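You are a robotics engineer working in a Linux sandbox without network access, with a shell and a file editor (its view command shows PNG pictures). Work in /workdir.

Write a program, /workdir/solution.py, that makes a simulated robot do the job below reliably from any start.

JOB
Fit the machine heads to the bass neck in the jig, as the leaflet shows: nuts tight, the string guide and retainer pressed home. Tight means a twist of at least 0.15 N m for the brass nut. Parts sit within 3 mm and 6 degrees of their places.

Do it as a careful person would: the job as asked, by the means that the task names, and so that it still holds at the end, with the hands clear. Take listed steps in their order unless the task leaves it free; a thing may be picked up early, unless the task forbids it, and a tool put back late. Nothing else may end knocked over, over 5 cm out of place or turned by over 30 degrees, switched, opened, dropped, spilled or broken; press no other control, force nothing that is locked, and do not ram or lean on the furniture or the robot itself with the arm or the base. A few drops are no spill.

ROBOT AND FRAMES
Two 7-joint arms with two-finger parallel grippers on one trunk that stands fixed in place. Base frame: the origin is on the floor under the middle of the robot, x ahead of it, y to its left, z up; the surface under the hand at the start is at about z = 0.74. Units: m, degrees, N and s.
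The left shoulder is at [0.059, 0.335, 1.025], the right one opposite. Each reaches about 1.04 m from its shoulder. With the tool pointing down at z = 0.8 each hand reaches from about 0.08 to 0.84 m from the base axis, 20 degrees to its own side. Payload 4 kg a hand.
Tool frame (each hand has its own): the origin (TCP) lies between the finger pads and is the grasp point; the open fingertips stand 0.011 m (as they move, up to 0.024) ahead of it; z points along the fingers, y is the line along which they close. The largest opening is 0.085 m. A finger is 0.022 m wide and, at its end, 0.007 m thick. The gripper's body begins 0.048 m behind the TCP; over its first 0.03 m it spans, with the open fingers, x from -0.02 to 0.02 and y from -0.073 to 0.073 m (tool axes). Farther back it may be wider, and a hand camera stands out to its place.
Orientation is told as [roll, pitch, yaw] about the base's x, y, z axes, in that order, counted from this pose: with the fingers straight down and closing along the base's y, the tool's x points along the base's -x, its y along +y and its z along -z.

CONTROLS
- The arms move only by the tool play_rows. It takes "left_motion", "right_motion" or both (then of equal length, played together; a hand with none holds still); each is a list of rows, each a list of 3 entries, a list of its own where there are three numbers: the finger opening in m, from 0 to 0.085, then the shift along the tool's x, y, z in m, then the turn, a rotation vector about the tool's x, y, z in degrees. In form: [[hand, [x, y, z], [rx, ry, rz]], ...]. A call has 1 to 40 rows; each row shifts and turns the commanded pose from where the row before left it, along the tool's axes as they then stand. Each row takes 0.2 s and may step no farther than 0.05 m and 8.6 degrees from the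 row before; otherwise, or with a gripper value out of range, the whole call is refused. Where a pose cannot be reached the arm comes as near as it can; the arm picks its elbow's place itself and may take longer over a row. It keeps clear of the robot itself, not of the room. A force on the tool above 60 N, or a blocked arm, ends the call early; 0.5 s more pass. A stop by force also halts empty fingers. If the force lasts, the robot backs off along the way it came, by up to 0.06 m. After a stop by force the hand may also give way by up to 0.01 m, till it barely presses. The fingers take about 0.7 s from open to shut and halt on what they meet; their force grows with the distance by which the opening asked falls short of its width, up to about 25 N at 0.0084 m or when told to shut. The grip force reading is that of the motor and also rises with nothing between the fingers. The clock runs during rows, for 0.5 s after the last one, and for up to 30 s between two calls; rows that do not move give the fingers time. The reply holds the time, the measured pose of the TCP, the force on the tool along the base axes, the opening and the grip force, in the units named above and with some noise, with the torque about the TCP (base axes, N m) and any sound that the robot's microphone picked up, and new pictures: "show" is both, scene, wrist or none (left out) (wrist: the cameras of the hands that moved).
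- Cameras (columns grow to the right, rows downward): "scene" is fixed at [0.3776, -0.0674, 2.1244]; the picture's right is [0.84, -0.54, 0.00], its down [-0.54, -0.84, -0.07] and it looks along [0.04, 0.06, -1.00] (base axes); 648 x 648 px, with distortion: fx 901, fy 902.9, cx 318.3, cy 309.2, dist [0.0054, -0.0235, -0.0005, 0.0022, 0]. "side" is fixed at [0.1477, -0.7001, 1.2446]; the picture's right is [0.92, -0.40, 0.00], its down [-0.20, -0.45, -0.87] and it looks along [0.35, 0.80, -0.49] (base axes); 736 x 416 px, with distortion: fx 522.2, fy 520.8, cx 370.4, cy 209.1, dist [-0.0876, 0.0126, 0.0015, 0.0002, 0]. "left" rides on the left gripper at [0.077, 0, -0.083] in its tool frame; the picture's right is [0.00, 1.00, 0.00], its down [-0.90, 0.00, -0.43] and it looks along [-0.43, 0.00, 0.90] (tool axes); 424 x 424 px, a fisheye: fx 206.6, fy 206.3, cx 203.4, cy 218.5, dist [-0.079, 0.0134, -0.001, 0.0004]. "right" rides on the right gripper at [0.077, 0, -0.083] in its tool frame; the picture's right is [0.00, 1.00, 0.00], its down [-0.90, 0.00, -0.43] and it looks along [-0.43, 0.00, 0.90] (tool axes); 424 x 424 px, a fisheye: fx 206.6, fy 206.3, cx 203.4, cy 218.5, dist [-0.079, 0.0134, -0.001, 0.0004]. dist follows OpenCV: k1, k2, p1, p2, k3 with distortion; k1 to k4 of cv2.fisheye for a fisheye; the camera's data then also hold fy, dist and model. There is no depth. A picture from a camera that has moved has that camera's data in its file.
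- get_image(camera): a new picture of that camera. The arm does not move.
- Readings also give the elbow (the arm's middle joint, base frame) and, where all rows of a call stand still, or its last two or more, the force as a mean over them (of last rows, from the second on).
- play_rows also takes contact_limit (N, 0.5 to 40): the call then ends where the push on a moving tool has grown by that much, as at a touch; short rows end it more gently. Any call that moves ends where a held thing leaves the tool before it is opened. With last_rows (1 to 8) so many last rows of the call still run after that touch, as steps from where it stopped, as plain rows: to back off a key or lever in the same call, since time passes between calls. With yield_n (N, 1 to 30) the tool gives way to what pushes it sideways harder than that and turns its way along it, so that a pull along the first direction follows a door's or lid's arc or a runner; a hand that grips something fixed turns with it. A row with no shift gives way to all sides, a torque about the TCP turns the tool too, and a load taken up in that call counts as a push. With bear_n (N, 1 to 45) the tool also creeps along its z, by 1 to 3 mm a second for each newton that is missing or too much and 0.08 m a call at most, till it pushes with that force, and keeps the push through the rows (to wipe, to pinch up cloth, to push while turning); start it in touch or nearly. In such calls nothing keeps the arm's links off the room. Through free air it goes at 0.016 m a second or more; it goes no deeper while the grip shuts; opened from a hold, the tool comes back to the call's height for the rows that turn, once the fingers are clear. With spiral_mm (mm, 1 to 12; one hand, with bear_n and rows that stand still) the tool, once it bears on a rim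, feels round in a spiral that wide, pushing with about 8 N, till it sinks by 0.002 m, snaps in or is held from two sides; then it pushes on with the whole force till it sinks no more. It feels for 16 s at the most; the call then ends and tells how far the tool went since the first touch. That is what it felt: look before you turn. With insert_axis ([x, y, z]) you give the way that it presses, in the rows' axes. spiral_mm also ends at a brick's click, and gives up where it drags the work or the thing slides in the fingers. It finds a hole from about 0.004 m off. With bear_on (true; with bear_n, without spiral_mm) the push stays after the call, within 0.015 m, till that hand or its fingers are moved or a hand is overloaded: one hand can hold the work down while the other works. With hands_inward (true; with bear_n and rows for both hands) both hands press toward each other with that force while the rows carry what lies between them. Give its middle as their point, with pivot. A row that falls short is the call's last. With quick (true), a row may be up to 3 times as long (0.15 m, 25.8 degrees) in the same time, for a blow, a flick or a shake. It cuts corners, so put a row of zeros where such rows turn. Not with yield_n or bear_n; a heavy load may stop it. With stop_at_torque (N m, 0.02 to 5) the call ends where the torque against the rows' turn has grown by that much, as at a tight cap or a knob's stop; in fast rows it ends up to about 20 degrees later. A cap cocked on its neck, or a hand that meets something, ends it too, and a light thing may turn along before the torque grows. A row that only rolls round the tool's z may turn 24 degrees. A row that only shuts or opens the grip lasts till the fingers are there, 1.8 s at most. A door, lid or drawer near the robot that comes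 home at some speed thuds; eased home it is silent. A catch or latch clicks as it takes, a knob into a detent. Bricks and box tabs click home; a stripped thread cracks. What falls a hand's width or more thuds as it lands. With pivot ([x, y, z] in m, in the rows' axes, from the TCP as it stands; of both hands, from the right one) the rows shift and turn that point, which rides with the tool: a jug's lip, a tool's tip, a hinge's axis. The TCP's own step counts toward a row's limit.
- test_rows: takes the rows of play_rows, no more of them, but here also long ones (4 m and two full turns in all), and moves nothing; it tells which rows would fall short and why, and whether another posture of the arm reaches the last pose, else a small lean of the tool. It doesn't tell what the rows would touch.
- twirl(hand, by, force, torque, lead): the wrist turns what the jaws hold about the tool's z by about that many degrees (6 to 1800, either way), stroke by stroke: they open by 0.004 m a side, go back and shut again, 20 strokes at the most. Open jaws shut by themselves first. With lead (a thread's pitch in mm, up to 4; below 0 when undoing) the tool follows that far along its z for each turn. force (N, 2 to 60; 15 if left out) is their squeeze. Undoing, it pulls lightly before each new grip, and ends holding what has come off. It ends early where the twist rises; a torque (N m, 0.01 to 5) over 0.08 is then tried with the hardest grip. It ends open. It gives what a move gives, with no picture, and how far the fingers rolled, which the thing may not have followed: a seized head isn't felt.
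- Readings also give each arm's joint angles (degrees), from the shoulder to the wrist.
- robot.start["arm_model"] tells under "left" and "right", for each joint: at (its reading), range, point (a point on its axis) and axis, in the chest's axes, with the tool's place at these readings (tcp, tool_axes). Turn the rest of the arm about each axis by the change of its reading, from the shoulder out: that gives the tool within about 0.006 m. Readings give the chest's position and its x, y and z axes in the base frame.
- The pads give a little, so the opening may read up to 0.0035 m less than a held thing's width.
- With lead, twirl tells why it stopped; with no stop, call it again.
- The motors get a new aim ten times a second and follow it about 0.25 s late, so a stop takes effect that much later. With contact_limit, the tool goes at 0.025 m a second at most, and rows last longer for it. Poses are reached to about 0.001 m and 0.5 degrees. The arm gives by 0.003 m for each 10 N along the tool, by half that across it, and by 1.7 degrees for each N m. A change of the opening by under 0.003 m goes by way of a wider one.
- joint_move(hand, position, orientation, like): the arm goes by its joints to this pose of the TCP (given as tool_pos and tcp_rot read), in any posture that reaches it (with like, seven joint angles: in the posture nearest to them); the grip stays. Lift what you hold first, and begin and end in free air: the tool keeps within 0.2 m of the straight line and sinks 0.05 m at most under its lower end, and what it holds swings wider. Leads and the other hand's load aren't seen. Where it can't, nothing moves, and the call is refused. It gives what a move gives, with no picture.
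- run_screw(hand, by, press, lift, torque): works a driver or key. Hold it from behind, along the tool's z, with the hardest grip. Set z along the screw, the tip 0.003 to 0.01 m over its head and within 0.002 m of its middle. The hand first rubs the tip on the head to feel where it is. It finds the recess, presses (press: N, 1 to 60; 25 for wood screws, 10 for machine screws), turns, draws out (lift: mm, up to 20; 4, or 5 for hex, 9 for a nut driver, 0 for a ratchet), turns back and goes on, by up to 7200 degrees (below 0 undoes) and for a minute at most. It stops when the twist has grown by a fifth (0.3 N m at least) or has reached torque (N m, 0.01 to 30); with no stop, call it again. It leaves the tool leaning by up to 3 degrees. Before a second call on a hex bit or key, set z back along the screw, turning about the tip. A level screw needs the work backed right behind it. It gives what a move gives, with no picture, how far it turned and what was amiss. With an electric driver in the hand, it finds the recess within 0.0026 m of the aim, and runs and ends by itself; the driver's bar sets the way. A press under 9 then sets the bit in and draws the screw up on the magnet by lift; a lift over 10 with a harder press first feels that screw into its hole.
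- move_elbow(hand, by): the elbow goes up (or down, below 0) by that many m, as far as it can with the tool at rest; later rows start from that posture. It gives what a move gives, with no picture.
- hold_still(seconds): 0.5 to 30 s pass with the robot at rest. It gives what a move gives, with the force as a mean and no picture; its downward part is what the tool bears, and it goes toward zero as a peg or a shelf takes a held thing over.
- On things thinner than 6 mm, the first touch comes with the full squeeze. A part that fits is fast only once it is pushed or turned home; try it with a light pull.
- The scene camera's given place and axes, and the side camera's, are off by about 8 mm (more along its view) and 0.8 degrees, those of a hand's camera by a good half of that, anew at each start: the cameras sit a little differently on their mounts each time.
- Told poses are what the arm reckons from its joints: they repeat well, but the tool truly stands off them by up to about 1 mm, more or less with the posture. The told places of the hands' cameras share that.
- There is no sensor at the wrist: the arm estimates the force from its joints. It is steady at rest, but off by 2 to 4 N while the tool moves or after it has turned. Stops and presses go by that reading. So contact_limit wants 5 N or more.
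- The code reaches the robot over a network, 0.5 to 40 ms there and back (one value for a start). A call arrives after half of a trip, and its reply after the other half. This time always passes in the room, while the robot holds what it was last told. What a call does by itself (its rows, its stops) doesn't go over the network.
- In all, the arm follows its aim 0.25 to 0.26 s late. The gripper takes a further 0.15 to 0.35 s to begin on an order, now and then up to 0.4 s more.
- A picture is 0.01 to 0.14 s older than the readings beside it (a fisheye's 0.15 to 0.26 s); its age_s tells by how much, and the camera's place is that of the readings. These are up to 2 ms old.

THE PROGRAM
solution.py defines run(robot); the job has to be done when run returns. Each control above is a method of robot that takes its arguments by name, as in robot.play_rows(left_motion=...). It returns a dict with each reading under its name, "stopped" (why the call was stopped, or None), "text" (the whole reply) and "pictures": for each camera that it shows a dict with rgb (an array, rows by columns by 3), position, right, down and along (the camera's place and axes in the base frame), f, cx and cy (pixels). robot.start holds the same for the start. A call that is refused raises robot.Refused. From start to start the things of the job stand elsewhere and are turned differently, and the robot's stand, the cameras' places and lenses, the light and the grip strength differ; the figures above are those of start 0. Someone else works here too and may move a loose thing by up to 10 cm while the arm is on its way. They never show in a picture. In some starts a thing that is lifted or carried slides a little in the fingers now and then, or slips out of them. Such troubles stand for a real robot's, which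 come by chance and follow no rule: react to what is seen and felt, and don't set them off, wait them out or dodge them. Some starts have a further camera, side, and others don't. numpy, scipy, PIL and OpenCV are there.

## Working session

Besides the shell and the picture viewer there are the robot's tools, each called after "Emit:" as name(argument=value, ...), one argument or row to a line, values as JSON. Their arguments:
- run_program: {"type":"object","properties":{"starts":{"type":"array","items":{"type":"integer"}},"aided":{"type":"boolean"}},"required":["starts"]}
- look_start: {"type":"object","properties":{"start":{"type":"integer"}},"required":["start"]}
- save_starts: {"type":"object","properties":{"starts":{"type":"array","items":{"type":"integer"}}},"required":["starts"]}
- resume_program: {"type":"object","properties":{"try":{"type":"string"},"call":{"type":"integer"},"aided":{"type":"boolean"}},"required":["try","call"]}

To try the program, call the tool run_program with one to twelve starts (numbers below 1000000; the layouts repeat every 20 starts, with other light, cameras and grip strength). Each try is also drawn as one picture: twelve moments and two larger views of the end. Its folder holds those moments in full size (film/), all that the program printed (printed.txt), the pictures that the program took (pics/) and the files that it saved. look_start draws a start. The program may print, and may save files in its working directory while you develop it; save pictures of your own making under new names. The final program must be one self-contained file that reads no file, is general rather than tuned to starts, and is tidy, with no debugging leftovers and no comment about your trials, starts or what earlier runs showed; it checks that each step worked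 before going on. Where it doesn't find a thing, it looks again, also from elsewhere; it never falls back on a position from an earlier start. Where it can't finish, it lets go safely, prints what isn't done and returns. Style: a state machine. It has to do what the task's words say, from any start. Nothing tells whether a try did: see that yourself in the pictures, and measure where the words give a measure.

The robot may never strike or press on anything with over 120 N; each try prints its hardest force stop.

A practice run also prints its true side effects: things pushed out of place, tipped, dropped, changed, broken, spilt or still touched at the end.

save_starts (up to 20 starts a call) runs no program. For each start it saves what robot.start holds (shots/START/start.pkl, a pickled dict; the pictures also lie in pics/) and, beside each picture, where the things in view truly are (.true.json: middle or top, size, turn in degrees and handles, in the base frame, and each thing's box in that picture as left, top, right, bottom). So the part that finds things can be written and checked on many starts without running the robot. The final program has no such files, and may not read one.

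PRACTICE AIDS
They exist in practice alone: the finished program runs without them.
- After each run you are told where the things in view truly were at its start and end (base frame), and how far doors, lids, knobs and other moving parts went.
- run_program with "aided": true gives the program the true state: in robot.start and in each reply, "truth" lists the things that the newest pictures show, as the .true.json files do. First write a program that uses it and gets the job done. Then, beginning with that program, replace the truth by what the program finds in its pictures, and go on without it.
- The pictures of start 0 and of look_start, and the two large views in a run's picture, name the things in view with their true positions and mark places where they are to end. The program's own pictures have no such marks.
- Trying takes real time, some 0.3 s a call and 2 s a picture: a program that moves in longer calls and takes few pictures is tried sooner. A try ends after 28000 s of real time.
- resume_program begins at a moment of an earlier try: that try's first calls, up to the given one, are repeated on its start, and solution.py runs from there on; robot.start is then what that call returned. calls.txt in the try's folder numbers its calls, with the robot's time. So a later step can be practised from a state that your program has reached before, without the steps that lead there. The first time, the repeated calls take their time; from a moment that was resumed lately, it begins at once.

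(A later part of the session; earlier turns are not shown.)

```bash
cd /workdir && cat src/50_arm.py
```

```text
# ---------------------------------------------------------------- the arms

TOOL_AXES = np.diag([-1.0, 1.0, -1.0])
ROWS_PER_CALL = 40
ROW_TURN = 8.2
EASY_POSTURE = [0, 25, -35, 80, 15, 78, 120]
SQUEEZE = 9.0
MOST_SIDE_FORCE = 12.0


class Rig:
    """The robot with its newest readings."""

    def __init__(self, robot):
        self.robot = robot
        self.readings = dict(robot.start)

    def call(self, control, **arguments):
        reply = getattr(self.robot, control)(**arguments)
        self.readings.update(reply)
        return reply


class Arm:
    """One arm with its gripper and camera. `aim` follows the pose that the robot was last told."""

    def __init__(self, rig, name):
        self.rig = rig
        self.name = name
        self.side = 1 if name == "left" else -1
        self.parking = pose(500, 540 * self.side, 330, 60 * self.side)
        self.calibrated = False
        self.aim = self.hand
        self.asked_opening = min(WIDE_OPEN, self.opening)
        start = rig.robot.start
        self.mount = inverse(self.hand) @ told_camera_pose(start["pictures"][name])
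        model = start["arm_model"][name]
        chest = frame(np.transpose(start["chest axes"]), np.multiply(start["chest position"], 1000) - BENCH_ORIGIN)
        joints = apply(chest, np.multiply([*model["point"], model["tcp"]], 1000))[[1, 3, 5, 7]]
        self.shoulder = joints[0]
        self.upper_arm, self.forearm, self.wrist_length = np.linalg.norm(np.diff(joints, axis=0), axis=1)

    def reading(self, name):
        return np.asarray(self.rig.readings[f"{self.name}_{name}"], float)

    @property
    def hand(self):
        roll, pitch, yaw = self.reading("tcp_rot")
        return pose(*(self.reading("tool_pos") * 1000 - BENCH_ORIGIN), yaw, pitch, roll)

    @property
    def opening(self):
        return float(self.reading("grip_width")) * 1000

    @property
    def twist(self):
        """The torque about the vertical. It has an offset that depends on the arm's posture."""
        return self.reading("moment")[2]

    @property
    def wrist_flipped(self):
        """A move with a leaning hand can leave the wrist bent the other way."""
        return self.reading("joint angles")[5] < 0

    @property
    def contorted(self):
        """Whether the wrist or the shoulder has gone over."""
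        return self.wrist_flipped or self.reading("joint angles")[1] < -5

    # What the arm can reach

    def posture(self, hand):
        """For a hand pose, with the elbow up and a little out: the reach left over, the bend of the
        wrist, and how far the last joint is wound from its stop."""
        line = apply(hand, (0, 0, self.wrist_length)) - self.shoulder
        span, way = np.linalg.norm(line), unit(line)
        spare = self.upper_arm + self.forearm - span
        along = min((span ** 2 + self.upper_arm ** 2 - self.forearm ** 2) / (2 * span), self.upper_arm)
        outward = self.side * unit(np.cross((0, 0, 1), way))
        bulge = unit(self.side * np.cross(way, outward) + 0.45 * outward)
        forearm = hand[:3, :3].T @ unit(line - along * way - np.sqrt(self.upper_arm ** 2 - along ** 2) * bulge)
        winding = self.side * -np.degrees(np.arctan2(forearm[1], forearm[0]))
        return spare, np.degrees(np.arccos(-forearm[2])), (winding + 15) % 360 - 15

    def strain(self, hand):
        """How awkward a hand pose is: 0 when easy, infinite when out of reach."""
        spare, bend, winding = self.posture(hand)
        least_winding = np.interp(spare, (20, 100), (15, -10))
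        if spare < 6 or spare > 470 or bend > 108 or not least_winding < winding < 335:
            return np.inf
        return max(0, 35 - spare) / 10 + max(0, 30 - winding, winding - 300) / 15

    # Motion

    def path(self, start, end, stride):
        """Hand poses from start to end, the last joint going the way round that it can."""
        yaw = wrap(yaw_of(end) - yaw_of(start))
        wound = self.side * (self._winding(end) - self._winding(start))
        if abs(yaw) > 10 or apart(start, end) > 40:
            yaw += 360 * round((wound - yaw) / 360)
        leans = [turn_vector(pose(yaw=-yaw_of(p))[:3, :3] @ p[:3, :3]) for p in (start, end)]
        shift = end[:3, 3] - start[:3, 3]
        angle = np.hypot(yaw, np.linalg.norm(leans[1] - leans[0]))
        count = int(max(np.linalg.norm(shift) / stride, angle / ROW_TURN)) + 1
        pace = np.ones(count) if count < 3 else np.r_[0.35, 0.65, np.ones(count - 2), 0.65, 0.35]
        return [frame(pose(yaw=yaw_of(start) + share * yaw)[:3, :3] @ turn(leans[0] + share * (leans[1] - leans[0])),
                      start[:3, 3] + share * shift) for share in np.cumsum(pace) / pace.sum()]

    def _winding(self, hand):
        """The winding at a pose; near the present one it is read from the joint."""
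        if apart(hand, self.hand) < 20 and abs(wrap(yaw_of(hand) - yaw_of(self.hand))) < 20:
            return 180 - self.reading("joint angles")[6]
        reckoned = self.posture(hand)[2]
        return (reckoned + 180) % 360 if self.wrist_flipped else reckoned

    def _rows(self, goals, stride):
        rows, here = [], self.aim
        for goal in goals:
            for there in self.path(here, goal, stride):
                step = inverse(here) @ there
                rows.append([self.asked_opening / 1000, (TOOL_AXES @ step[:3, 3] / 1000).tolist(),
                             (TOOL_AXES @ turn_vector(step[:3, :3])).tolist()])
                here = there
        return rows

    def _still_rows(self, count):
        return [[self.asked_opening / 1000, [0.0] * 3, [0.0] * 3] for _ in range(count)]

    def _play(self, rows, **options):
        """Play rows; gives the reason if they were stopped."""
        for first in range(0, len(rows), ROWS_PER_CALL):
            motion = {f"{self.name}_motion": rows[first:first + ROWS_PER_CALL]}
            stopped = self.rig.call("play_rows", **motion, **options)["stopped"]
            if stopped:
                return stopped
        return None

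    def move(self, *goals, stride=35.0, opening=None):
        """Go through the goals in free air."""
        if opening is not None:
            self.asked_opening = float(opening)
        stopped = self._play(self._rows(goals, stride) + self._still_rows(1))
        miss = change_between(goals[-1], self.hand)
        if stopped or np.linalg.norm(miss[:3]) > 5 or np.linalg.norm(miss[3:]) > 2:
            self.aim = self.hand
            raise Setback(f"the {self.name} hand fell short of its goal ({stopped or 'out of reach'})")
        self.aim = nudged(goals[-1], 0.3 * miss)

    def rise(self, height, stride=20.0):
        """Come straight up out of a contact, after which the told pose is only roughly known."""
        stopped = self._play(self._rows([raised(self.aim, height)], stride) + self._still_rows(1))
        self.aim = self.hand
        if stopped:
            raise Setback(f"the {self.name} hand could not rise ({stopped})")

    def park(self):
        """Go high and out to the side, and undo there any contortion that the arm has got into."""
        if apart(self.hand, self.parking) > 50:
            self.move(at_height(self.aim, max(self.aim[2, 3], 130)), at_height(self.aim, 200), self.parking, stride=48)
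        if self.contorted or abs(self.reading("joint angles")[0]) > 100:
            self.rig.call("joint_move", hand=self.name, position=((self.parking[:3, 3] + BENCH_ORIGIN) / 1000).tolist(),
                          orientation=[0.0, 0.0, float(yaw_of(self.parking))], like=EASY_POSTURE)
            self.aim = self.hand

    def home_in(self, goal, tolerance=0.3):
        """Go to the goal and work off what the friction in the joints leaves, unless something is in the way."""
        self.move(goal, stride=12)
        for _ in range(6):
            if apart(goal, self.hand) < tolerance or np.hypot(*self.reading("contact_force")[:2]) > MOST_SIDE_FORCE:
                break
            self.aim = nudged(self.aim, 0.3 * change_between(self.aim, self.hand))
            self.move(goal)

    def feel_to(self, goal, limit=6.0, stride=1.5):
        """Go to the goal unless something is touched on the way; gives whether it was."""
        start = self.aim
        if not self._play(self._rows([goal], stride), contact_limit=limit):
            self.aim = goal
            return False
        way = change_between(start, goal)
        self.aim = nudged(start, way * (change_between(start, self.hand)[:3] @ way[:3]) / (way[:3] @ way[:3] + 1e-9))
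        return True

    def ease_off(self, height):
        """Come up a little out of a touch."""
        self._play(self._rows([raised(self.aim, height)], 2))
        self.aim = raised(self.aim, height)

    def press(self, force):
        """Push along the fingers with a force."""
        self._play(self._still_rows(10), bear_n=force)
        self.aim = self.hand

    def grip(self, opening):
        self.asked_opening = float(np.clip(opening, 0, WIDE_OPEN))
        self._play(self._still_rows(2))

    def holds(self, width):
        """Whether the fingers are squeezing something of about that width."""
        return self.asked_opening + 2.5 < self.opening < width + 4.2

    def roll(self, angle, step=24.0, sink=0.0):
        """Turn clockwise about the fingers, advancing along them by `sink`; gives the reason if stopped."""
        count = int(np.ceil(abs(angle) / step))
        row = [self.asked_opening / 1000, [0.0, 0.0, sink / count / 1000], [0.0, 0.0, angle / count]]
        stopped = self._play([row] * count)
        self.aim = self.hand if stopped else self.aim @ pose(z=-sink, yaw=-angle)
        return stopped

    def look(self):
        picture = self.rig.call("get_image", camera=self.name)["pictures"][self.name]
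        return View(picture, self.hand, self.mount, self.opening)
```

```bash
cd /workdir && cat src/60_plan.py
```

```text
# ---------------------------------------------------------------- how the parts are handled

@dataclass
class Grip:
    """A way to hold a part: a point of it, the hand's yaws about it, the width there, how far the
    fingertips may reach past the point (best first) and the gap on each side of the open fingers.
    The point may lie `sides` off the middle of the pads. Fingers that have touched down rise by `ease`
    before they close to `squeeze` less than the width. The part's tilt must lie within `tilts`. With a
    `roll` of 90 the fingers close on its top and bottom."""
    point: tuple
    yaws: range
    width: float
    bites: tuple
    gap: float
    cost: float = 0.0
    sides: tuple = (0, -4, 4, -8, 8)
    pitches: tuple = tuple(range(-180, 180, 15))
    ease: float = 0.7
    squeeze: float = SQUEEZE
    tilts: tuple = (0, 180)
    roll: float = 0.0


@dataclass
class Handling:
    """A part first meets its seat `entry` mm over it, may be let go `slack` mm over it, and fits it at
    `seat_yaws`. It goes there straight from a tilt of up to `direct_tilt`, and when set down it comes to
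    rest upright from a tilt of up to `righting_tilt`."""
    grips: list
    entry: float
    slack: float
    seat_yaws: range
    direct_tilt: float
    righting_tilt: float


# The rounded fingertips ride over a washer that lies flat, unless they bear on their corners and squeeze gently.
CORNER_PINCH = Grip((0, 0, 1), range(0, 360, 15), 24, (0.7,), 5.5, cost=5, sides=(-10.5, 10.5),
                    pitches=(14, -14, 25, -25, 35, -35, 48, -48), ease=-2.5, squeeze=4.5, tilts=(0, 8))
LOW_PINCH = Grip((0, 0, 1), range(0, 360, 15), 24, (2.2,), 5.5, cost=1.5, ease=-2.5, squeeze=4.5)
HANDLING = {
    HEAD: Handling([Grip((0, 0, 11), range(0, 360, 180), 28, (4.5, 3), 8),
                    Grip((0, 0, 30), range(0, 360, 15), 13.6, (8, 4), 8, cost=2)], 5, 3.5, range(1), 12, 16),
    NECK: Handling([Grip((x, 0, 15), range(0, 360, 180), 47.5, (11, 8), 12, abs(x - 188) / 10, pitches=(0,))
                    for x in (188, 170, 206)], 43.5, 3.5, range(1), 30, 5),
    WASHER: Handling([Grip((0, 0, 1), range(0, 360, 15), 24.8, (5, 3.5), 5.5), LOW_PINCH, CORNER_PINCH],
                     28.5, 6.5, range(0, 360, 30), 50, 60),
    NUT: Handling([Grip((0, 0, 4), range(30, 360, 60), 21, (4.5, 2.6, 1, -1.5), 6.5),
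                   Grip((0, 0, 4), range(0, 360, 60), 24, (4.5, 2.6, 1), 6.5, cost=2),
                   Grip((0, 0, 4), range(0, 360, 60), 24, (-1.5,), 6.5, cost=11),
                   Grip((0, 0, 4), range(0, 360, 180), 8, (2, -3), 8, cost=3, tilts=(60, 120), roll=90)],
                  27, 9.5, range(0, 360, 30), 12, 45),
    GUIDE: Handling([Grip((0, 0, 7), range(90, 360, 180), 5.3, (3.5,), 8),
                     Grip((0, 0, 6.5), range(0, 360, 180), 44, (3, 2.2), 7, cost=2),
                     Grip((0, 0, 6.5), range(0, 360, 180), 44, (2.2,), 7, cost=3, sides=(-9.3, 9.3), ease=0)]
                    + [Grip((0, y, 5.1), range(0, 360, 180), 10.3, (2.2,), 7, abs(y) / 10, tilts=(45, 135), roll=90)
                       for y in (0, -13, 13)],
                    6, 3.8, range(0, 360, 180), 12, 17),
    RETAINER: Handling([Grip((0, 0, 16), range(0, 360, 15), 16.8, (4.2, 2.6), 6.5)],
                       8, 6.9, range(0, 360, 30), 100, 100),
}


@dataclass
class Pick:
    """`grasp` is the hand's pose in the part's frame."""
    cost: float
    arm: Arm
    grasp: np.ndarray
    grip: Grip
    opening: float


@dataclass
class Move:
    cost: float
    pick: Pick
    target: np.ndarray


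# ---------------------------------------------------------------- planning

CLEAR_HEIGHT = 82.0
MOST_LEAN = 62.0
MOST_COST = 26.0
FINGERTIP = np.array([(x, y, -tip_depth(0)) for x, y in ((0, 0), (8, 0), (-8, 0), (0, 5), (0, -5))])


class Planner:
    """Chooses hand poses that the arms can reach and that keep clear of what is on the bench."""

    def __init__(self, bench):
        self.bench = bench
        self.tried_picks = []

    def tried_before(self, part):
        """How often a hand has already come for the part where it lies now."""
        return sum(part.distance(apply(hand, [(0, 0, -20)]))[0] < 8 for hand in self.tried_picks)

    def repeats(self, hand):
        """The cost of trying a hand pose again."""
        return sum(1.5 for tried in self.tried_picks
                   if apart(tried, hand) < 20 and np.linalg.norm(change_between(tried, hand)) < 20)

    def room(self, hand, opening, things):
        """The least distance of the gripper from the bench top, the wall and some things."""
        gripper = gripper_shape(round(opening))
        points, own = apply(hand, gripper.points), inverse(hand)
        room = min([points[:, 2].min()] + [LEAFLET.shape.high[0] - apply(inverse(leaflet.place), points)[:, 0].max()
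                                           for leaflet in self.bench.all(LEAFLET)])
        for thing in things:
            distance = thing.distance(points).min()
            if 0 < distance < 30:
                distance = min(distance, gripper.distance(apply(own @ thing.place, thing.kind.shape.points)).min())
            room = min(room, distance - (3 if thing.kind is LEAFLET else 0))
            if room <= 0:
                break
        return room

    def crowding(self, pick, part, others):
        """The cost of coming down on a part and closing the fingers; infinite if something is in the way."""
        hand, room = part.place @ pick.grasp, np.inf
        for height, opening in [(2, pick.opening), (2, pick.grip.width), (14, pick.opening), (30, pick.opening)]:
            room = min(room, self.room(raised(hand, height), opening, others + [part] * (opening > pick.grip.width)))
            if room < 1.8:
                return np.inf
        return 1.5 * max(0, 3.3 - room) + self.clutter_cost(hand, pick.opening)

    def clutter_cost(self, hand, opening):
        points = apply(hand, gripper_shape(round(opening)).points)
        clutter = self.bench.read(self.bench.clutter, points)
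        return np.max(clutter * (clutter > points[:, 2] + 2)) / 8

    @staticmethod
    def awkwardness(arm, hand):
        strain = max(arm.strain(hand), arm.strain(at_height(hand, max(hand[2, 3], CLEAR_HEIGHT + 35))))
        return strain + tilt_of(hand) / 15 + max(0, -arm.side * hand[1, 3]) / 250

    @staticmethod
    def passage(arm, start, end):
        """The cost of the way between two hand poses: it may lead out of reach, or so near to a straight
        wrist that this flips."""
        hands = arm.path(*(at_height(hand, CLEAR_HEIGHT + 45) for hand in (start, end)), 40)
        spare, bend, _ = np.transpose([arm.posture(hand) for hand in hands[::2]])
        return np.inf if spare.min() < 0 else 10 * (bend.max() > 112) + max(0, 25 - bend.min()) / 6

    def picks(self, part, arms):
        """All ways to take hold of a part that an arm can reach, cheapest first; the first arm is preferred."""
        picks = []
        grips = [grip for grip in HANDLING[part.kind].grips if grip.tilts[0] <= tilt_of(part.place) <= grip.tilts[1]]
        for grip, arm in product(grips, arms):
            for yaw, pitch in product(grip.yaws, grip.pitches):
                centred = pose(*grip.point, roll=grip.roll) @ pose(yaw=yaw, pitch=pitch)
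                hand = part.place @ centred @ pose(z=tip_depth(grip.width))
                cost = self.awkwardness(arm, hand) if tilt_of(hand) < MOST_LEAN else np.inf
                if cost > MOST_COST:
                    continue
                cost += grip.cost + 0.6 * arms.index(arm) + abs(arm.posture(hand)[2] - arm.posture(arm.aim)[2]) / 400
                cost += self.repeats(hand)
                for bite, side, narrow in product(grip.bites, grip.sides, (False, True)):
                    off_centre = abs(side) - abs(grip.sides[0])
                    extra = 0.4 * (grip.bites[0] - bite) + 0.2 * off_centre + 0.03 * off_centre ** 2 + 0.8 * narrow
                    grasp = centred @ frame(np.eye(3), (side, 0, tip_depth(grip.width) - bite))
                    picks.append(Pick(cost + extra, arm, grasp, grip, grip.width + grip.gap * (2 - narrow)))
        return sorted(picks, key=lambda pick: pick.cost)

    def best_move(self, part, arms, targets):
        """The cheapest way to take a part to one of the poses that `targets` gives, with costs, for a pick."""
        best = Move(MOST_COST, None, None)
        around = self.bench.near(part.middle, 170 + part.kind.shape.radius, part)
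        for pick in self.picks(part, arms):
            if pick.cost >= best.cost:
                break
            so_far = pick.cost + self.crowding(pick, part, around)
            if so_far >= best.cost:
                continue
            moves = []
            for cost, target in targets(pick):
                spin = abs(pick.arm.posture(target @ pick.grasp)[2] - pick.arm.posture(part.place @ pick.grasp)[2])
                if part.kind.small or spin < 120:
                    cost += so_far + self.awkwardness(pick.arm, target @ pick.grasp) + spin / 400
                    moves.append(Move(cost, pick, target))
            for move in sorted(moves, key=lambda move: move.cost):
                if move.cost < best.cost:
                    others = self.bench.near(move.target[:3, 3], 170 + part.kind.shape.radius, part)
                    move.cost += self.crowding(pick, Thing(part.kind, move.target), others)
                if move.cost < best.cost:
                    move.cost += self.passage(pick.arm, part.place @ pick.grasp, move.target @ pick.grasp)
                    best = min(best, move, key=lambda move: move.cost)
        return best if best.pick else None

    def move_to_seat(self, part, arms, seat):
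        """The move's target is the pose over the seat at which the part may be let go."""
        handling = HANDLING[part.kind]
        if tilt_of(part.place) > handling.direct_tilt:
            return None
        targets = [(0, seat @ pose(z=handling.slack, yaw=yaw)) for yaw in handling.seat_yaws]
        return self.best_move(part, arms, lambda pick: targets)

    def move_aside(self, part, arms, reserved):
        """A move that sets a part down on a free spot away from the reserved places: upright if it can be
        done, else as it lies, with its top toward the side from which a leaning hand can right it."""
        spots = {arm: self.bench.free_spot(part, reserved, arm.shoulder) for arm in arms}
        open_sides = {arm: self.open_side(part, spot, arms) for arm, spot in spots.items()}
        tilt = tilt_of(part.place)
        most_tilt = HANDLING[part.kind].righting_tilt if tilt < 110 else tilt - 65

        def on_spot(place, spot):
            points = apply(place, part.kind.shape.points)
            return pose(*spot - apply(place, part.kind.shape.middle)[:2], -points[:, 2].min()) @ place

        def targets(pick):
            spot = spots[pick.arm]
            for yaw, pitch in product((30, 90, 150), np.arange(-67.5, 68, 7.5)):
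                place = pose(yaw=yaw * pick.arm.side, pitch=pitch) @ inverse(pick.grasp)
                for fall in (0, 2.5, 5) if tilt_of(place) < most_tilt else ():
                    yield 2.5 * (tilt_of(place) / most_tilt) ** 2 + fall / 2, raised(on_spot(place, spot), fall)
            swing = wrap(open_sides[pick.arm] - np.degrees(np.arctan2(*part.place[1::-1, 2])))
            if np.linalg.norm(spot - part.middle[:2]) > 50 or abs(swing) > 25:
                yield 13, on_spot(pose(yaw=swing) @ part.place, spot)

        return self.best_move(part, arms, targets)

    def open_side(self, part, spot, arms):
        """The direction in which a hand over a spot can lean with most ease."""
        others = self.bench.near((*spot, 0), 250, part)

        def cost(yaw):
            hand = pose(*spot, 12, yaw + 180, -55) @ pose(z=tip_depth(30), yaw=180)
            upright = pose(*spot, 30, yaw)
            return (min(self.awkwardness(arm, hand) + self.passage(arm, hand, upright) for arm in arms)
                    + self.clutter_cost(hand, 50) + 10 * (self.room(hand, 50, others) < 2))

        return min(range(0, 360, 30), key=cost)

    def shift_neck(self, neck, arms, reserved):
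        """A move that takes the neck off the reserved places: to its cradle, else to a free part of the
        bench, else to a part with only small things on it."""
        others = [thing for thing in self.bench.things if thing is not neck]
        large = [thing for thing in others if thing.kind.shape.high[2] > 20 or not thing.kind.small]
        for places in (self.places_on_cradle(reserved), self.places_on_bench(neck, reserved + others),
                       self.places_on_bench(neck, reserved + large)):
            targets = sorted(places, key=lambda target: target[0])[:30]
            if targets:
                return self.best_move(neck, arms, lambda pick: targets)
        return None

    def places_on_cradle(self, reserved):
        """Places for the neck along its cradle, with costs; none if the cradle overhangs the bench."""
        cradle = self.bench.one(CRADLE)
        if not cradle or self.bench.read(self.bench.top, apply(cradle.place, CRADLE.shape.points)).mean() < 0.9:
            return
        facing = cradle.place @ pose(yaw=180 * (cradle.place[:3, 0] @ self.bench.one(JIG).place[:3, 0] < 0))
        parts = [apply(thing.place, thing.kind.shape.points) for thing in self.bench.things if thing.kind.small]
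        for shift in (0, 20, -20, 35, -35, 50, -50, 70, -70):
            neck = Thing(NECK, facing @ NECK_ON_CRADLE @ pose(shift))
            gaps = np.array([neck.gap_to(place) for place in reserved])
            if gaps.min() > 6 and all(neck.distance(points).min() > 3 for points in parts):
                yield abs(shift) / 20 + np.sum(20 / gaps), neck.place

    def places_on_bench(self, neck, avoided):
        """Places for the neck not far from where it lies, with costs."""
        room = self.bench.free_room(avoided)
        for x, y, yaw in product(range(-200, 121, 40), range(-200, 201, 8), range(-24, 25, 2)):
            place = pose(*neck.place[:2, 3], yaw=yaw_of(neck.place)) @ pose(x, y, yaw=yaw)
            gap = self.bench.read(room, apply(place, NECK.shape.points[::4])).min()
            if gap > 4:
                yield 40 / gap + apart(place, neck.place) / 100, place

    def drag(self, part, arms):
        """An arm and its hand's poses that draw a part, under the shut fingertips, as far as can be into the open."""
        way, others = self.bench.way_into_the_open(part)[::2], self.bench.near(part.middle, 300, part)
        best_arm, best_hands = None, []
        for _, arm, start in sorted(self.touches(part, arms), key=lambda touch: touch[0]):
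            hands = list(takewhile(lambda hand: arm.strain(hand) < np.inf and
                                   all(self.room(raised(hand, height), 0, others) > 1.2 for height in (1, 14, 30)),
                                   (pose(*shift) @ start for shift in way)))
            if len(hands) > max(len(best_hands), 1):
                best_arm, best_hands = arm, hands
            if len(best_hands) == len(way):
                break
        return best_arm, best_hands

    def touches(self, part, arms):
        """Ways to set the shut fingertips on a part's top: cost, arm and hand pose."""
        points = apply(part.place, part.kind.shape.points)
        top = points[points[:, 2] > points[:, 2].max() - 1.5]
        rim = [top[np.argmax(top @ pose(yaw=yaw)[:3, 0])] for yaw in range(0, 360, 90)]
        spots = [top.mean(0)] + [0.2 * top.mean(0) + 0.8 * point for point in rim]
        leans = [np.eye(4)] + [pose(yaw=yaw, pitch=pitch) @ pose(yaw=-yaw)
                               for yaw, pitch in product(range(0, 360, 90), (15, 30, 45))]
        for arm, yaw, lean in product(arms, range(0, 360, 30), leans):
            attitude = pose(yaw=yaw_of(self.bench.one(JIG).place) + yaw) @ lean
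            tips = apply(attitude, FINGERTIP)
            for spot, tip in product(spots, tips[tips[:, 2] < tips[:, 2].min() + 0.5]):
                hand = pose(*spot - tip) @ attitude
                cost = (self.awkwardness(arm, hand) + self.repeats(hand) + 0.6 * arms.index(arm)
                        + np.linalg.norm(spot - spots[0]) / 6 + np.linalg.norm(tip - tips[0]) / 12)
                if cost < MOST_COST:
                    yield cost, arm, hand

    def pick_cost(self, part, arms, others):
        least = MOST_COST
        for pick in self.picks(part, arms):
            if pick.cost < least:
                least = min(least, pick.cost + self.crowding(pick, part, others))
        return least

    def hindrance(self, part, arms, loose):
        """The loose part, if any, without which this one would be much easier to get at."""
        around = self.bench.near(part.middle, 170 + part.kind.shape.radius, part)
        costs = {None: self.pick_cost(part, arms, around) - 2}
        for thing in around:
            if thing in loose and thing.gap_to(part) < 50:
                costs[thing] = self.pick_cost(part, arms, [other for other in around if other is not thing])
        return min(costs, key=costs.get)

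    def way_out(self, part):
        """The shortest level shift after which a part can be lifted past whatever hangs over it."""
        if not part.kind.small:
            return np.zeros(3)
        points = apply(part.place, part.kind.shape.points)
        column = np.concatenate([points + (0, 0, height) for height in range(3, 60, 8)])
        others = self.bench.near(part.middle, 60 + part.kind.shape.radius, part)
        shifts = [apply(pose(yaw=yaw), (length, 0, 0)) for length in (8, 16, 26, 40) for yaw in range(0, 360, 45)]
        for shift, gap in [(np.zeros(3), -1.5)] + [(shift, 2) for shift in shifts]:
            if all(other.distance(column + shift).min() > gap for other in others):
                return shift
        return np.zeros(3)

    @staticmethod
    def work_pose(arms, place, yaw, stroke=0.0):
        """The arm and the upright hand pose at a place, at the yaw give or take sixths of a turn, from which
        a clockwise stroke comes easiest."""
        options = []
        for arm, sixth in product(arms, range(6)):
            hands = [pose(*place[:3, 3], yaw + 60 * sixth - turned) for turned in np.linspace(0, stroke, 13)]
            winding = np.array([arm.posture(hand)[2] for hand in hands])
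            cost = max(arm.strain(raised(hand, 20)) for hand in hands) + np.abs(winding - 165).max() / 100
            options.append((cost + 0.6 * arms.index(arm), arm, hands[0]))
        return min(options, key=lambda option: option[0])[1:]

    def viewpoints(self, arm, point, sides, height, yaw=None, others=()):
        """Hand poses that put the camera at a height over a point and to its sides, near a yaw if possible."""
        wanted = yaw_of(arm.aim) if yaw is None else yaw
        options = []
        for yaw, pitch, lift in product(wanted + np.arange(-180, 180, 20), (0, -20, -40), (0, 40, 90)):
            hands = [pose(*point[:2], height + lift, yaw) @ pose(2.5 * pitch - 25, side, 0, 0, pitch)
                     @ pose(*-CAMERA_IN_HAND) for side in sides]
            cost = max(map(arm.strain, hands)) + abs(yaw - wanted) / 90 - pitch / 15 + lift / 25
            cost += sum(2 * self.bench.behind_neck(apply(hand, CAMERA_IN_HAND), point) for hand in hands)
            options.append((cost, [at_height(hand, max(hand[2, 3], CLEAR_HEIGHT + 25)) for hand in hands]))
        obstacles = self.bench.all(LEAFLET) + list(others)
        for cost, hands in sorted(options, key=lambda option: option[0]):
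            if cost < np.inf and all(self.room(hand, WIDE_OPEN, obstacles) > 15 for hand in hands):
                return sorted(hands, key=lambda hand: apart(hand, arm.aim))
        return []

    def route(self, arm, goal, load=()):
        """Poses that lead up, over the parts and round the leaflet, and down to the goal. `load` are points
        of a held part in the hand's frame."""
        points = np.concatenate([gripper_shape(round(arm.opening)).points, gripper_shape(WIDE_OPEN).points, *load])[::3]
        straight = [arm.aim] + arm.path(arm.aim, goal, 20)
        height = CLEAR_HEIGHT - min(apply(at_height(hand, 0), points)[:, 2].min() for hand in straight)
        detours = product(range(0, 301, 30), (0, 50, 100, 160), (len(straight) // 2, 0, -1))
        for lift, pull, where in sorted(detours, key=lambda detour: 3 * detour[0] + detour[1]):
            corners = [arm.aim] + [pose(-pull) @ straight[where]] * (pull > 0) + [goal]
            corners = [at_height(hand, max(hand[2, 3], height + lift)) for hand in corners]
            hands = [hand for leg in zip(corners, corners[1:]) for hand in arm.path(*leg, 20)]
            swept = np.concatenate([apply(hand, points) for hand in hands])
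            if all(leaflet.distance(swept).min() > 12 for leaflet in self.bench.all(LEAFLET)):
                return corners + [goal]
        raise Setback("there is no way past the leaflet")
```

```bash
cd /workdir && sed -n 1,330p src/70_job.py
```

```text
# ---------------------------------------------------------------- the job

@dataclass(eq=False)
class Seat:
    """Where a part belongs, in the frame of the jig or of the neck. `doubted` says that the part did
    not take to being fastened and needs another look."""
    kind: Kind
    base: Kind
    offset: np.ndarray
    part: Thing = None
    fastened: bool = False
    doubted: bool = False
    done: bool = False
    tries: int = 0

    @property
    def awaits_fastening(self):
        return self.kind in FASTENING and not self.fastened and not self.doubted


def seats_in_order():
    return ([Seat(HEAD, JIG, pose(x, y, PLATE_TOP, 90 * np.sign(y))) for x, y in POSTS]
            + [Seat(NECK, JIG, pose(z=PLATE_TOP + GEARBOX_HEIGHT))]
            + [Seat(WASHER, NECK, pose(x, y, HEADSTOCK_TOP)) for x, y in POSTS]
            + [Seat(NUT, NECK, pose(x, y, HEADSTOCK_TOP + 1.5)) for x, y in POSTS]
            + [Seat(GUIDE, NECK, pose(SLOT_X, 0, 19)), Seat(RETAINER, NECK, pose(PIN_HOLE_X, 0, 7))])


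class State(Enum):
    CHOOSE = auto()
    ORIENT = auto()
    CALIBRATE = auto()
    SURVEY = auto()
    REVIEW = auto()
    SEARCH = auto()
    LOCATE = auto()
    PLAN = auto()
    DRAG = auto()
    PICK = auto()
    SET_ASIDE = auto()
    FIT = auto()
    CHECK = auto()
    TIGHTEN = auto()
    PRESS = auto()
    RECOVER = auto()
    FINISH = auto()
    END = auto()


SMALL_KINDS = (HEAD, GUIDE, WASHER, NUT, RETAINER)
FASTENING = {NUT: State.TIGHTEN, GUIDE: State.PRESS, RETAINER: State.PRESS}
SURE_SCORE = {JIG: 0.15, LEAFLET: 0.12, BOARD: 0.15, CRADLE: 0.25, NECK: 0.2, HEAD: 0.2, WASHER: 0.3, NUT: 0.22,
              GUIDE: 0.28, RETAINER: 0.22}
SEATED_SCORE = 0.11
MOST_TRIES = 22
NUT_WIDTH = 21.0
NUT_OPENING = 33.0
TIGHT_TWIST = 0.15
STROKE = 240.0
PRESS_FORCE = 32.0
PROBES = [(0, 0)] + [apply(pose(yaw=yaw), (reach, 0, 0))[:2]
                     for reach, yaws in ((1.1, (0, 180, 90, 270)), (2.2, range(0, 360, 45))) for yaw in yaws]


class Assembly:
    """The state machine. Each state is the method of its name and gives the next state."""

    def __init__(self, robot):
        self.rig = Rig(robot)
        self.arms = [Arm(self.rig, "right"), Arm(self.rig, "left")]
        self.bench = Bench()
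        self.planner = Planner(self.bench)
        self.seats = seats_in_order()
        self.seat = self.seats[0]
        self.surveys = []
        self.heads_reviewed = False
        self.part = None
        self.obstacle = None
        self.hindered = None
        self.clearing = False
        self.move = None
        self.grasp = None
        self.setbacks_in_a_row = 0

    def run(self):
        state = State.CHOOSE
        while state is not State.END:
            try:
                state = getattr(self, state.name.lower())()
                self.setbacks_in_a_row = 0
            except (Setback, self.rig.robot.Refused) as setback:
                print(f"{state.name.lower()}: {setback}")
                self.setbacks_in_a_row += 1
                state = State.RECOVER if self.setbacks_in_a_row < 5 else State.FINISH

    # What is known

    def place_of(self, seat):
        return self.bench.one(seat.base).place @ seat.offset

    def loose_parts(self):
        seated = [seat.part for seat in self.seats]
        return [thing for thing in self.bench.things if thing.kind in HANDLING and thing not in seated]

    def missing(self, kind):
        return sum(seat.kind is kind for seat in self.seats) - len(self.bench.all(kind))

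    def is_sure(self, kind, sighting):
        """Whether a sighting is good enough to act on. Each fruitless survey lowers the bar, and it is
        low for a part that has stuck fast at its seat."""
        if kind is self.seat.kind and kind.small and apart(sighting.place, self.place_of(self.seat)) < 4:
            return sighting.score > LEAST_SCORE
        return sighting.score > SURE_SCORE[kind] * 0.87 ** self.surveys[1:].count(kind)

    def reserved(self):
        """What must stay free: the seats in the jig, and the part for which room is being made."""
        seats = [Thing(seat.kind, self.place_of(seat)) for seat in self.seats if seat.base is JIG]
        return seats + [part for part in self.loose_parts() if part is self.hindered and part is not self.part]

    def forget(self, thing):
        self.bench.things = [other for other in self.bench.things if other is not thing]

    def in_the_way(self, thing):
        """Whether a loose part lies where the present one is to go, or would be hard to get at afterwards."""
        fitted = Thing(self.seat.kind, self.place_of(self.seat))
        gap = thing.gap_to(fitted)
        if not thing.kind.small:
            return gap < 4
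        if gap > 25 or self.seat.base is NECK and thing.middle[2] < fitted.place[2, 3]:
            return False
        others = [other for other in self.bench.near(thing.middle, 170, thing) if other.kind is not NECK]
        before, after = (self.planner.pick_cost(thing, self.arms, around) for around in (others, others + [fitted]))
        return gap < 2 or after > before + 1.5

    # Moving and looking

    @property
    def arm(self):
        return self.arms[0]

    @property
    def crosswise(self):
        """The yaw for a second pair of pictures, a quarter turn from the first."""
        return yaw_of(self.arm.aim) + 90 * self.arm.side

    def use(self, arm):
        """Make an arm the working one and get the other out of its way."""
        self.arms.sort(key=lambda other: other is not arm)
        self.arms[1].park()
        return arm

    def travel(self, arm, goal, opening):
        """Take an empty hand to a goal; its fingers move only once they are clear of everything."""
        if arm.contorted:
            arm.park()
        first, *rest = self.planner.route(arm, goal)
        if first[2, 3] > arm.aim[2, 3] + 10:
            arm.move(first)
        arm.move(*rest, opening=opening)

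    def come_down(self, goal, overshoot):
        """Feel down to a hand pose at the part, or that far beyond it; gives whether the fingers have touched."""
        arm = self.arm
        if arm.feel_to(raised(goal, 12), limit=9, stride=5):
            raise Setback(f"the hand met something over the {self.part.kind.name}")
        arm.home_in(raised(goal, 12))
        touched = arm.feel_to(raised(goal, -overshoot), stride=2)
        if touched and arm.hand[2, 3] > goal[2, 3] + 3:
            raise Setback(f"the fingers met something beside the {self.part.kind.name}")
        return touched

    def carry(self, goal):
        load = apply(inverse(self.grasp), self.part.kind.shape.points) - (0, 0, self.part.kind.sag)
        self.arm.move(*self.planner.route(self.arm, goal, [load]), stride=25 if self.part.kind.small else 15)
        self.confirm_hold()

    def confirm_hold(self):
        if not self.arm.holds(self.move.pick.grip.width):
            raise Setback(f"the {self.part.kind.name} is not in the fingers")

    def let_go(self):
        self.part.place, self.grasp = self.arm.hand @ inverse(self.grasp), None
        self.arm.grip(self.move.pick.opening)
        self.withdraw()

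    def withdraw(self):
        self.arm.rise(max(10, CLEAR_HEIGHT + 25 - self.arm.hand[2, 3]))

    def set_down(self, place):
        self.carry(raised(place @ self.grasp, self.part.kind.sag))
        self.arm.feel_to(raised(place @ self.grasp, -3))
        self.let_go()

    def look_from(self, arm, hands):
        views = []
        for hand in hands:
            self.travel(arm, hand, WIDE_OPEN)
            views.append(arm.look())
        return views

    def look_at(self, point, sides=(-70, 70), height=190, yaw=None, arms=None):
        """Pictures of a place, by the working arm unless the place is well on the other's side."""
        for arm in arms or sorted(self.arms, key=lambda arm: arm.side * point[1] < -170):
            hands = self.planner.viewpoints(arm, point, sides, height, yaw)
            if hands:
                return self.without_leaflet(self.look_from(self.use(arm), hands))
        return []

    def without_leaflet(self, views):
        for view, leaflet in product(views, self.bench.all(LEAFLET)):
            view.leave_out(leaflet)
        return views

    def refit(self, thing, views, spread, reach=3.0, about=None):
        """Correct a thing's pose if the pictures show it there; gives whether they do."""
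        others = self.bench.near(thing.middle, 60 + thing.kind.marker.radius, thing)
        sighting = refine(thing.kind, thing.place, views, spread, reach, others, about)
        seen = sighting.match > 0.25 and (sighting.contrast > 0.3 or not thing.kind.small)
        if seen:
            thing.place = sighting.place
        return seen

    def add_large(self, kind, views):
        sighting = self.bench.find_large(kind, views)
        if self.is_sure(kind, sighting):
            self.bench.things.append(Thing(kind, sighting.place))

    def add_neck(self, views):
        """Find the neck and its cradle, which is under it, or else wherever a fall of the neck has pushed it."""
        self.add_large(NECK, views)
        for neck in self.bench.all(NECK):
            under = neck.place @ inverse(NECK_ON_CRADLE)
            if abs(under[2, 3]) > 4 or tilt_of(under) > 4:
                self.forget(self.bench.one(CRADLE))
                self.add_large(CRADLE, views)
            elif not self.bench.one(CRADLE):
                self.bench.things.append(Thing(CRADLE, pose(*under[:2, 3], yaw=yaw_of(under))))

    # The states

    def choose(self):
        """Decide what comes next."""
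        self.seat = next((seat for seat in self.seats if not seat.done), None)
        if self.seat is None or self.seat.tries >= MOST_TRIES:
            return State.FINISH
        self.seat.tries += 1
        kind = self.seat.kind
        if not self.bench.one(JIG):
            return State.ORIENT
        if not all(arm.calibrated for arm in self.arms):
            return State.CALIBRATE
        if self.seat.part:
            self.part = self.seat.part
            return FASTENING[kind] if self.seat.awaits_fastening else State.CHECK
        loose = sorted(self.loose_parts(), key=lambda part: apart(part.place, self.place_of(self.seat)))
        self.part = next((part for part in loose if part.kind is kind), None)
        if self.part is None or kind is NECK and NECK not in self.surveys:
            return State.SURVEY if self.surveys.count(kind) < 5 else State.FINISH
        obstacles = [part for part in loose
                     if part is not self.part and (part is self.obstacle or self.in_the_way(part))]
        self.part = self.obstacle if self.obstacle in obstacles else (obstacles + [self.part])[0]
        self.clearing, self.obstacle = bool(obstacles), None
        return State.REVIEW if kind is NECK and not (obstacles or self.heads_reviewed) else State.LOCATE

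    def orient(self):
        """Find the jig, and the leaflet behind it, from high above."""
        attempt = self.seat.tries - 1
        arm = self.use(self.arms[attempt > 0])
        x = 480 + 50 * wrap(attempt // 2, 3)
        views = self.look_from(arm, [pose(x, arm.side * y, 310, arm.side * 10, -8) for y in (300, 100, -90)])
        self.bench.things.clear()
        self.add_large(JIG, views)
        self.add_large(LEAFLET, views)
        return State.CHOOSE

    def calibrate(self):
        """Learn how a camera sits on its hand from pictures taken all round the jig."""
        arm, jig = min(self.arms, key=lambda arm: arm.calibrated), self.bench.one(JIG)
        views = [view for yaw, side, height in ((0, 90, 240), (100, 65, 190), (200, 70, 220))
                 for view in self.look_at(jig.place[:3, 3], (-side, side), height, arm.side * yaw, [arm])]
        place, mount, match = fit_mount(views, jig.place, arm.mount)
        if len(views) < 3 or match < 0.3:
            self.forget(jig)
            raise Setback("the jig does not look right from nearby")
        jig.place, arm.mount, arm.calibrated = place, mount, True
        return State.CHOOSE

    def survey(self):
        """Go over the whole bench, from other places each time, and bring the list of parts up to date."""
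        shift, yaw = 50 * wrap(len(self.surveys), 3), 20 + 45 * (len(self.surveys) % 4)
        self.surveys.append(self.seat.kind)
        views, origin = [], self.bench.one(JIG).place[:3, 3] + (shift / 2, shift, 0)
        for column, y in enumerate((280, 100, -80, -260, -440)[::self.arm.side]):
            for x in (-130, 0, 130)[::(-1) ** column]:
                arm = max(self.arms, key=lambda arm: arm.side * (origin[1] + y))
                hands = self.planner.viewpoints(arm, origin + (x, y, 0), (0,), 230, arm.side * yaw)
                views += self.look_from(self.use(arm), hands)
        for leaflet in self.bench.all(LEAFLET):
            self.refit(leaflet, views, (8, 8, 0, 0, 0, 2), 8)
        self.take_stock(self.without_leaflet(views))
        return State.CHOOSE

    def take_stock(self, views):
        bench = self.bench
        if not bench.one(BOARD):
            self.add_large(BOARD, views)
            for board in bench.all(BOARD):
                board.place = max(board.place, board.place @ pose(yaw=180),
                                  key=lambda place: sum(contrast_of(WASHER, place @ rib, views) for rib in RIBS))
        for part in self.loose_parts():
            sighting = bench.locate(part.kind, views, part.middle, 8, part)
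            part.place = sighting.place
            if sighting.score < LEAST_SCORE or part.kind is NECK and sighting.match < GOOD_MATCH:
                self.forget(part)
        if self.missing(NECK):
            self.add_neck(views)
        bench.chart(views)
        for kind in SMALL_KINDS:
            if self.missing(kind) > 0:
                sightings = bench.find_small(kind, views, self.missing(kind))
                bench.things += [Thing(kind, sighting.place) for sighting in sightings]
        bench.chart(views)
        for kind in SMALL_KINDS:
            if not self.missing(kind) and kind not in bench.foreign:
                bench.note_foreign(kind, views)

    def review(self):
        """The machine heads stand loose until the neck is on, so each try with the neck begins with
        another check of them. A neck that lies over them goes back on its cradle first."""
        heads = [seat for seat in self.seats if seat.kind is HEAD]
```

```bash
cd /workdir && sed -n 330,600p src/70_job.py
```

```text
        heads = [seat for seat in self.seats if seat.kind is HEAD]
        if any(self.part.gap_to(seat.part) < 1 for seat in heads):
            self.clearing = True
            return State.LOCATE
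        for seat in heads:
            seat.done = False
        self.heads_reviewed = True
        return State.CHOOSE

    def search(self):
        """Look for the part all round the place where it was last."""
        kind, last = self.part.kind, self.part.middle
        self.forget(self.part)
        views = self.look_at(last, (-85, 85), 210)
        views += self.look_at(last, (-85, 85), 210, self.crosswise)
        if kind is NECK:
            self.add_neck(views)
            return State.CHOOSE
        found = [Thing(kind, sighting.place) for sighting in self.bench.find_small(kind, views, 1)
                 if self.is_sure(kind, sighting)]
        self.bench.things += found
        return State.CHOOSE if found else State.SURVEY

    def locate(self):
        """Measure how the part lies now: from two sides, and from two more if it is a hard case."""
        part = self.part
        views = self.look_at(part.middle)
        sighting = self.bench.locate(part.kind, views, part.middle, 14, part)
        tilted = max(tilt_of(sighting.place), tilt_of(part.place)) > 5
        hard = tilted or self.planner.tried_before(part) or not self.is_sure(part.kind, sighting)
        if hard and part.kind.small and sighting.score > LEAST_SCORE:
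            views += self.look_at(part.middle, yaw=self.crosswise)
            sighting = self.bench.locate(part.kind, views, part.middle, 14, part)
        if not self.is_sure(part.kind, sighting):
            print(f"locate: the {part.kind.name} is not where it was seen")
            return State.SEARCH
        part.place = sighting.place
        return State.PLAN

    def plan(self):
        """Work out the way to the seat; failing that, or for a part in the way, to a free spot."""
        part, planner, seat = self.part, self.planner, self.place_of(self.seat)
        arms = [arm for arm in self.arms if part.kind.small or arm.side * part.place[1, 0] >= 0]
        self.move = None if self.clearing else planner.move_to_seat(part, arms, seat)
        if self.move is None:
            self.clearing = True
            self.move = (planner.move_aside if part.kind.small else planner.shift_neck)(part, arms, self.reserved())
        if self.move is None or planner.tried_before(part) > 1 and part is not self.hindered:
            self.obstacle = planner.hindrance(part, arms, self.loose_parts())
            self.hindered = part if self.obstacle else self.hindered
        return State.CHOOSE if self.obstacle else State.PICK if self.move else State.DRAG

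    def drag(self):
        """Draw a part that the fingers cannot get round into the open, bearing lightly on it with their tips."""
        arm, hands = self.planner.drag(self.part, self.arms) if self.part.kind.small else (None, [])
        if not hands:
            raise Setback(f"there is no room to take hold of the {self.part.kind.name}")
        self.planner.tried_picks.append(hands[0])
        self.travel(self.use(arm), raised(hands[0], 55), 0)
        self.come_down(hands[0], overshoot=5)
        arm.ease_off(-1.8)
        for hand in hands[1:]:
            if arm.feel_to(at_height(hand, arm.aim[2, 3]), limit=15, stride=4):
                break
        self.part.place = pose(*(arm.hand - hands[0])[:2, 3]) @ self.part.place
        self.withdraw()
        return State.SEARCH

    def pick(self):
        """Take hold of the part, after a last look at it between the open fingers."""
        part, pick = self.part, self.move.pick
        arm, self.heads_reviewed = self.use(pick.arm), False
        self.travel(arm, raised(part.place @ pick.grasp, 62 if part.kind is HEAD else 36), pick.opening)
        seen = self.refit(part, self.without_leaflet([arm.look()]), (0.7, 0.7, 0, 0, 0, 30 / part.kind.shape.radius))
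        goal, confirmed = part.place @ pick.grasp, seen or self.planner.tried_before(part)
        self.planner.tried_picks.append(goal)
        if not confirmed:
            raise Setback(f"the {part.kind.name} is no longer between the fingers")
        touch_down = self.planner.room(goal, pick.grip.width, self.bench.near(part.middle, 30, part)) < 1
        if self.come_down(goal, overshoot=5 * touch_down):
            arm.ease_off(pick.grip.ease)
        self.grasp = inverse(part.place) @ at_height(goal, arm.hand[2, 3])
        arm.grip(pick.grip.width - pick.grip.squeeze)
        self.confirm_hold()
        lifted = raised(arm.aim, 3)
        freed = pose(*self.planner.way_out(part)) @ lifted
        arm.move(lifted, freed, raised(freed, 15), stride=6)
        self.confirm_hold()
        return State.SET_ASIDE if self.clearing else State.FIT

    def set_aside(self):
        self.set_down(self.move.target)
        return State.SEARCH

    def fit(self):
        """Bring the part over its seat, see how both stand, and feel it in. A part that keeps stopping
        just short has most likely slid in the fingers and is down already."""
        arm, part, seat, handling = self.arm, self.part, self.seat, HANDLING[self.part.kind]
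        turned = pose(yaw=yaw_of(self.move.target) - yaw_of(self.place_of(seat)))
        self.carry(raised(self.place_of(seat) @ turned @ self.grasp, handling.entry + part.kind.sag))
        self.sight_over_seat()
        goal, height = self.place_of(seat) @ turned @ self.grasp, handling.entry + 4
        for number, probe in enumerate(PROBES):
            aim = pose(*probe) @ goal
            arm.home_in(raised(aim, height))
            arm.feel_to(raised(aim, -2.5), stride=2)
            self.confirm_hold()
            height = arm.hand[2, 3] - goal[2, 3]
            if height < handling.slack + min(0.7 * number, 3):
                self.let_go()
                return State.CHECK
            arm.ease_off(2)
            height += 2
        raise Setback(f"the {part.kind.name} does not go into its seat")

    def sight_over_seat(self):
        """See how the part lies in the hand and where its seat is. The neck takes the other hand's camera."""
        (arm, helper), part, origin = self.arms, self.part, self.part.place
        place = arm.hand @ inverse(self.grasp)
        if part.kind.small:
            views, spread, reach = [arm.look()], (0.6, 0.4, 2, 1, 5, 1), 5
        else:
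            gripper = Thing(Kind("gripper", gripper_shape(WIDE_OPEN), "black"), arm.hand)
            hands = self.planner.viewpoints(helper, apply(place, (-50, 0, 0)), (-55, 55), 260, others=[gripper])
            views, spread, reach = self.look_from(helper, hands), (2, 1, 3, 1.5, 3, 1), 12
            helper.park()
        part.place = place
        grip_point = apply(arm.hand, (0, 0, 5 - tip_depth(arm.opening)))
        self.refit(part, self.without_leaflet(views), spread, reach, pose(*grip_point, yaw_of(arm.hand)))
        self.refit(self.bench.one(self.seat.base), views, (0.5, 0.5, 0, 0, 0, 0.1))
        self.grasp, part.place = inverse(part.place) @ arm.hand, origin

    def check(self):
        """Look whether the part sits in its seat: from two sides, and from two more if it does not seem to."""
        seat, part = self.seat, self.part
        middle = apply(self.place_of(seat), part.kind.marker.middle)
        views = self.look_at(middle)
        sighting = self.sight_in_seat(views)
        if not self.sits_right(sighting):
            sighting = self.sight_in_seat(views + self.look_at(middle, yaw=self.crosswise))
        sits_right, seat.doubted = self.sits_right(sighting), False
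        if sits_right:
            part.place, seat.part, seat.done = sighting.place, part, not seat.awaits_fastening
            return State.CHOOSE
        seat.part, seat.fastened = None, False
        if sighting.score < SEATED_SCORE:
            print(f"check: the {part.kind.name} is not in its seat")
            return State.SEARCH
        part.place = sighting.place
        raise Setback(f"the {part.kind.name} does not sit right")

    def sits_right(self, sighting):
        error = change_between(self.place_of(self.seat), sighting.place)
        height, tilt = (2.2 + HANDLING[self.seat.kind].slack, 14) if self.seat.awaits_fastening else (2.2, 6)
        return (sighting.score > SEATED_SCORE and np.hypot(*error[:2]) < 2.7 and error[2] < height
                and tilt_of(sighting.place) < tilt)

    def sight_in_seat(self, views):
        kind, place = self.seat.kind, self.place_of(self.seat)
        heights = np.arange(0, HANDLING[kind].slack + 5, 3.3)
        yaws = (0, 20, 40) if kind is NUT else (0,)
        guesses = [place @ pose(z=height, yaw=yaw) for height, yaw in product(heights, yaws)]
        if kind is HEAD:
            guesses += [place @ cocked for cocked in COCKED_IN_POCKET]
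        return best_fit(kind, views, guesses, [place[2, 3]], self.bench.near(place[:3, 3], 90, self.part))

    def tighten(self):
        """Run the nut down stroke by stroke, then turn with the hardest grip till the twist is enough."""
        axis = raised(self.place_of(self.seat), tip_depth(NUT_OPENING))
        arm, start = self.planner.work_pose(self.arms, axis, yaw_of(self.part.place) + 30, STROKE)
        self.travel(self.use(arm), raised(start, 20), NUT_OPENING)
        self.refit(self.bench.one(NECK), self.without_leaflet([arm.look()]), (0.5, 0.5, 0, 0, 0, 0.1))
        start[:2, 3] = self.place_of(self.seat)[:2, 3]
        arm.home_in(raised(start, 8))
        if not arm.feel_to(raised(start, -7), stride=1) or arm.hand[2, 3] > start[2, 3] + 2:
            raise Setback("the fingers do not find the headstock beside the nut")
        start = at_height(start, arm.hand[2, 3] + 2.8)
        self.run_down(start)
        self.seat.fastened = any(self.final_turn(start) >= TIGHT_TWIST for _ in range(3))
        self.withdraw()
        if not self.seat.fastened:
            raise Setback("the nut is not tight yet")
        return State.CHECK

    def run_down(self, start):
        """Turn the nut until it stands and the fingers ride over its corners."""
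        arm = self.arm
        for stroke in range(16):
            sink = 2.0 if stroke < 3 else 0.7
            arm.home_in(raised(start, sink), tolerance=0.7)
            arm.grip(NUT_WIDTH - SQUEEZE)
            if not arm.holds(NUT_WIDTH + 1):
                break
            widths = []
            for angle in (STROKE - 40, 20, 20):
                arm.roll(angle, sink=sink * angle / STROKE)
                widths.append(arm.opening)
            arm.grip(NUT_OPENING)
            arm.roll(-STROKE, sink=-sink)
            if np.ptp(widths) > 0.9:
                return
        self.seat.doubted = True
        raise Setback("the nut does not run down its thread")

    def final_turn(self, start):
        """Turn slowly till the nut's corners force the shut fingers apart; gives the twist that this took."""
        arm = self.arm
        arm.home_in(start)
        arm.grip(0)
        arm.roll(70, step=3)
        turned, least, twists = 70, arm.opening, [arm.twist]
        while turned < STROKE - 5 and not (least < NUT_WIDTH + 1 and arm.opening > least + 1.2):
            arm.roll(4, step=2)
            turned, least = turned + 4, min(least, arm.opening)
            twists.append(arm.twist)
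        arm.grip(NUT_OPENING)
        twist = np.mean(sorted(twists[-5:])[-2:]) - arm.twist
        arm.roll(-turned)
        return twist

    def press(self):
        """Press the part home with the shut fingertips, and feel whether it is down."""
        kind = self.seat.kind
        top = raised(self.place_of(self.seat), kind.shape.high[2] + tip_depth(0))
        arm, goal = self.planner.work_pose(self.arms, top, yaw_of(top) + 90)
        self.travel(self.use(arm), raised(goal, HANDLING[kind].slack + 12), 0)
        arm.home_in(raised(goal, HANDLING[kind].slack + 5))
        arm.feel_to(raised(goal, -3))
        arm.press(PRESS_FORCE)
        self.seat.fastened = arm.hand[2, 3] < goal[2, 3] + 1.5
        self.withdraw()
        return State.CHECK

    def recover(self):
        """Get the hand empty and clear: a held part goes back where it came from, or else straight down."""
        arm = self.arm
        if self.grasp is None:
            arm.grip(max(arm.asked_opening, arm.opening + 6))
            self.withdraw()
            return State.CHOOSE
        self.arms[1].park()
        arm.grip(arm.asked_opening)
        if not arm.holds(arm.opening):
            self.let_go()
        elif self.setbacks_in_a_row == 1 and apart(arm.hand, self.part.place @ self.grasp) > 5:
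            self.set_down(self.part.place)
        else:
            arm.feel_to(at_height(arm.aim, 15), stride=3)
            self.let_go()
        at_seat = not self.clearing and apart(self.part.place, self.place_of(self.seat)) < 25
        return State.CHECK if at_seat else State.SEARCH

    def finish(self):
        """Take the hands clear and say what is left to do."""
        for arm in self.arms:
            try:
                arm.park()
            except (Setback, self.rig.robot.Refused) as setback:
                print(f"finish: {setback}")
        left = [seat.kind.name for seat in self.seats if not seat.done]
        print(f"Not done: {', '.join(left)}." if left else "All parts are fitted.")
        return State.END


def run(robot):
    Assembly(robot).run()
```

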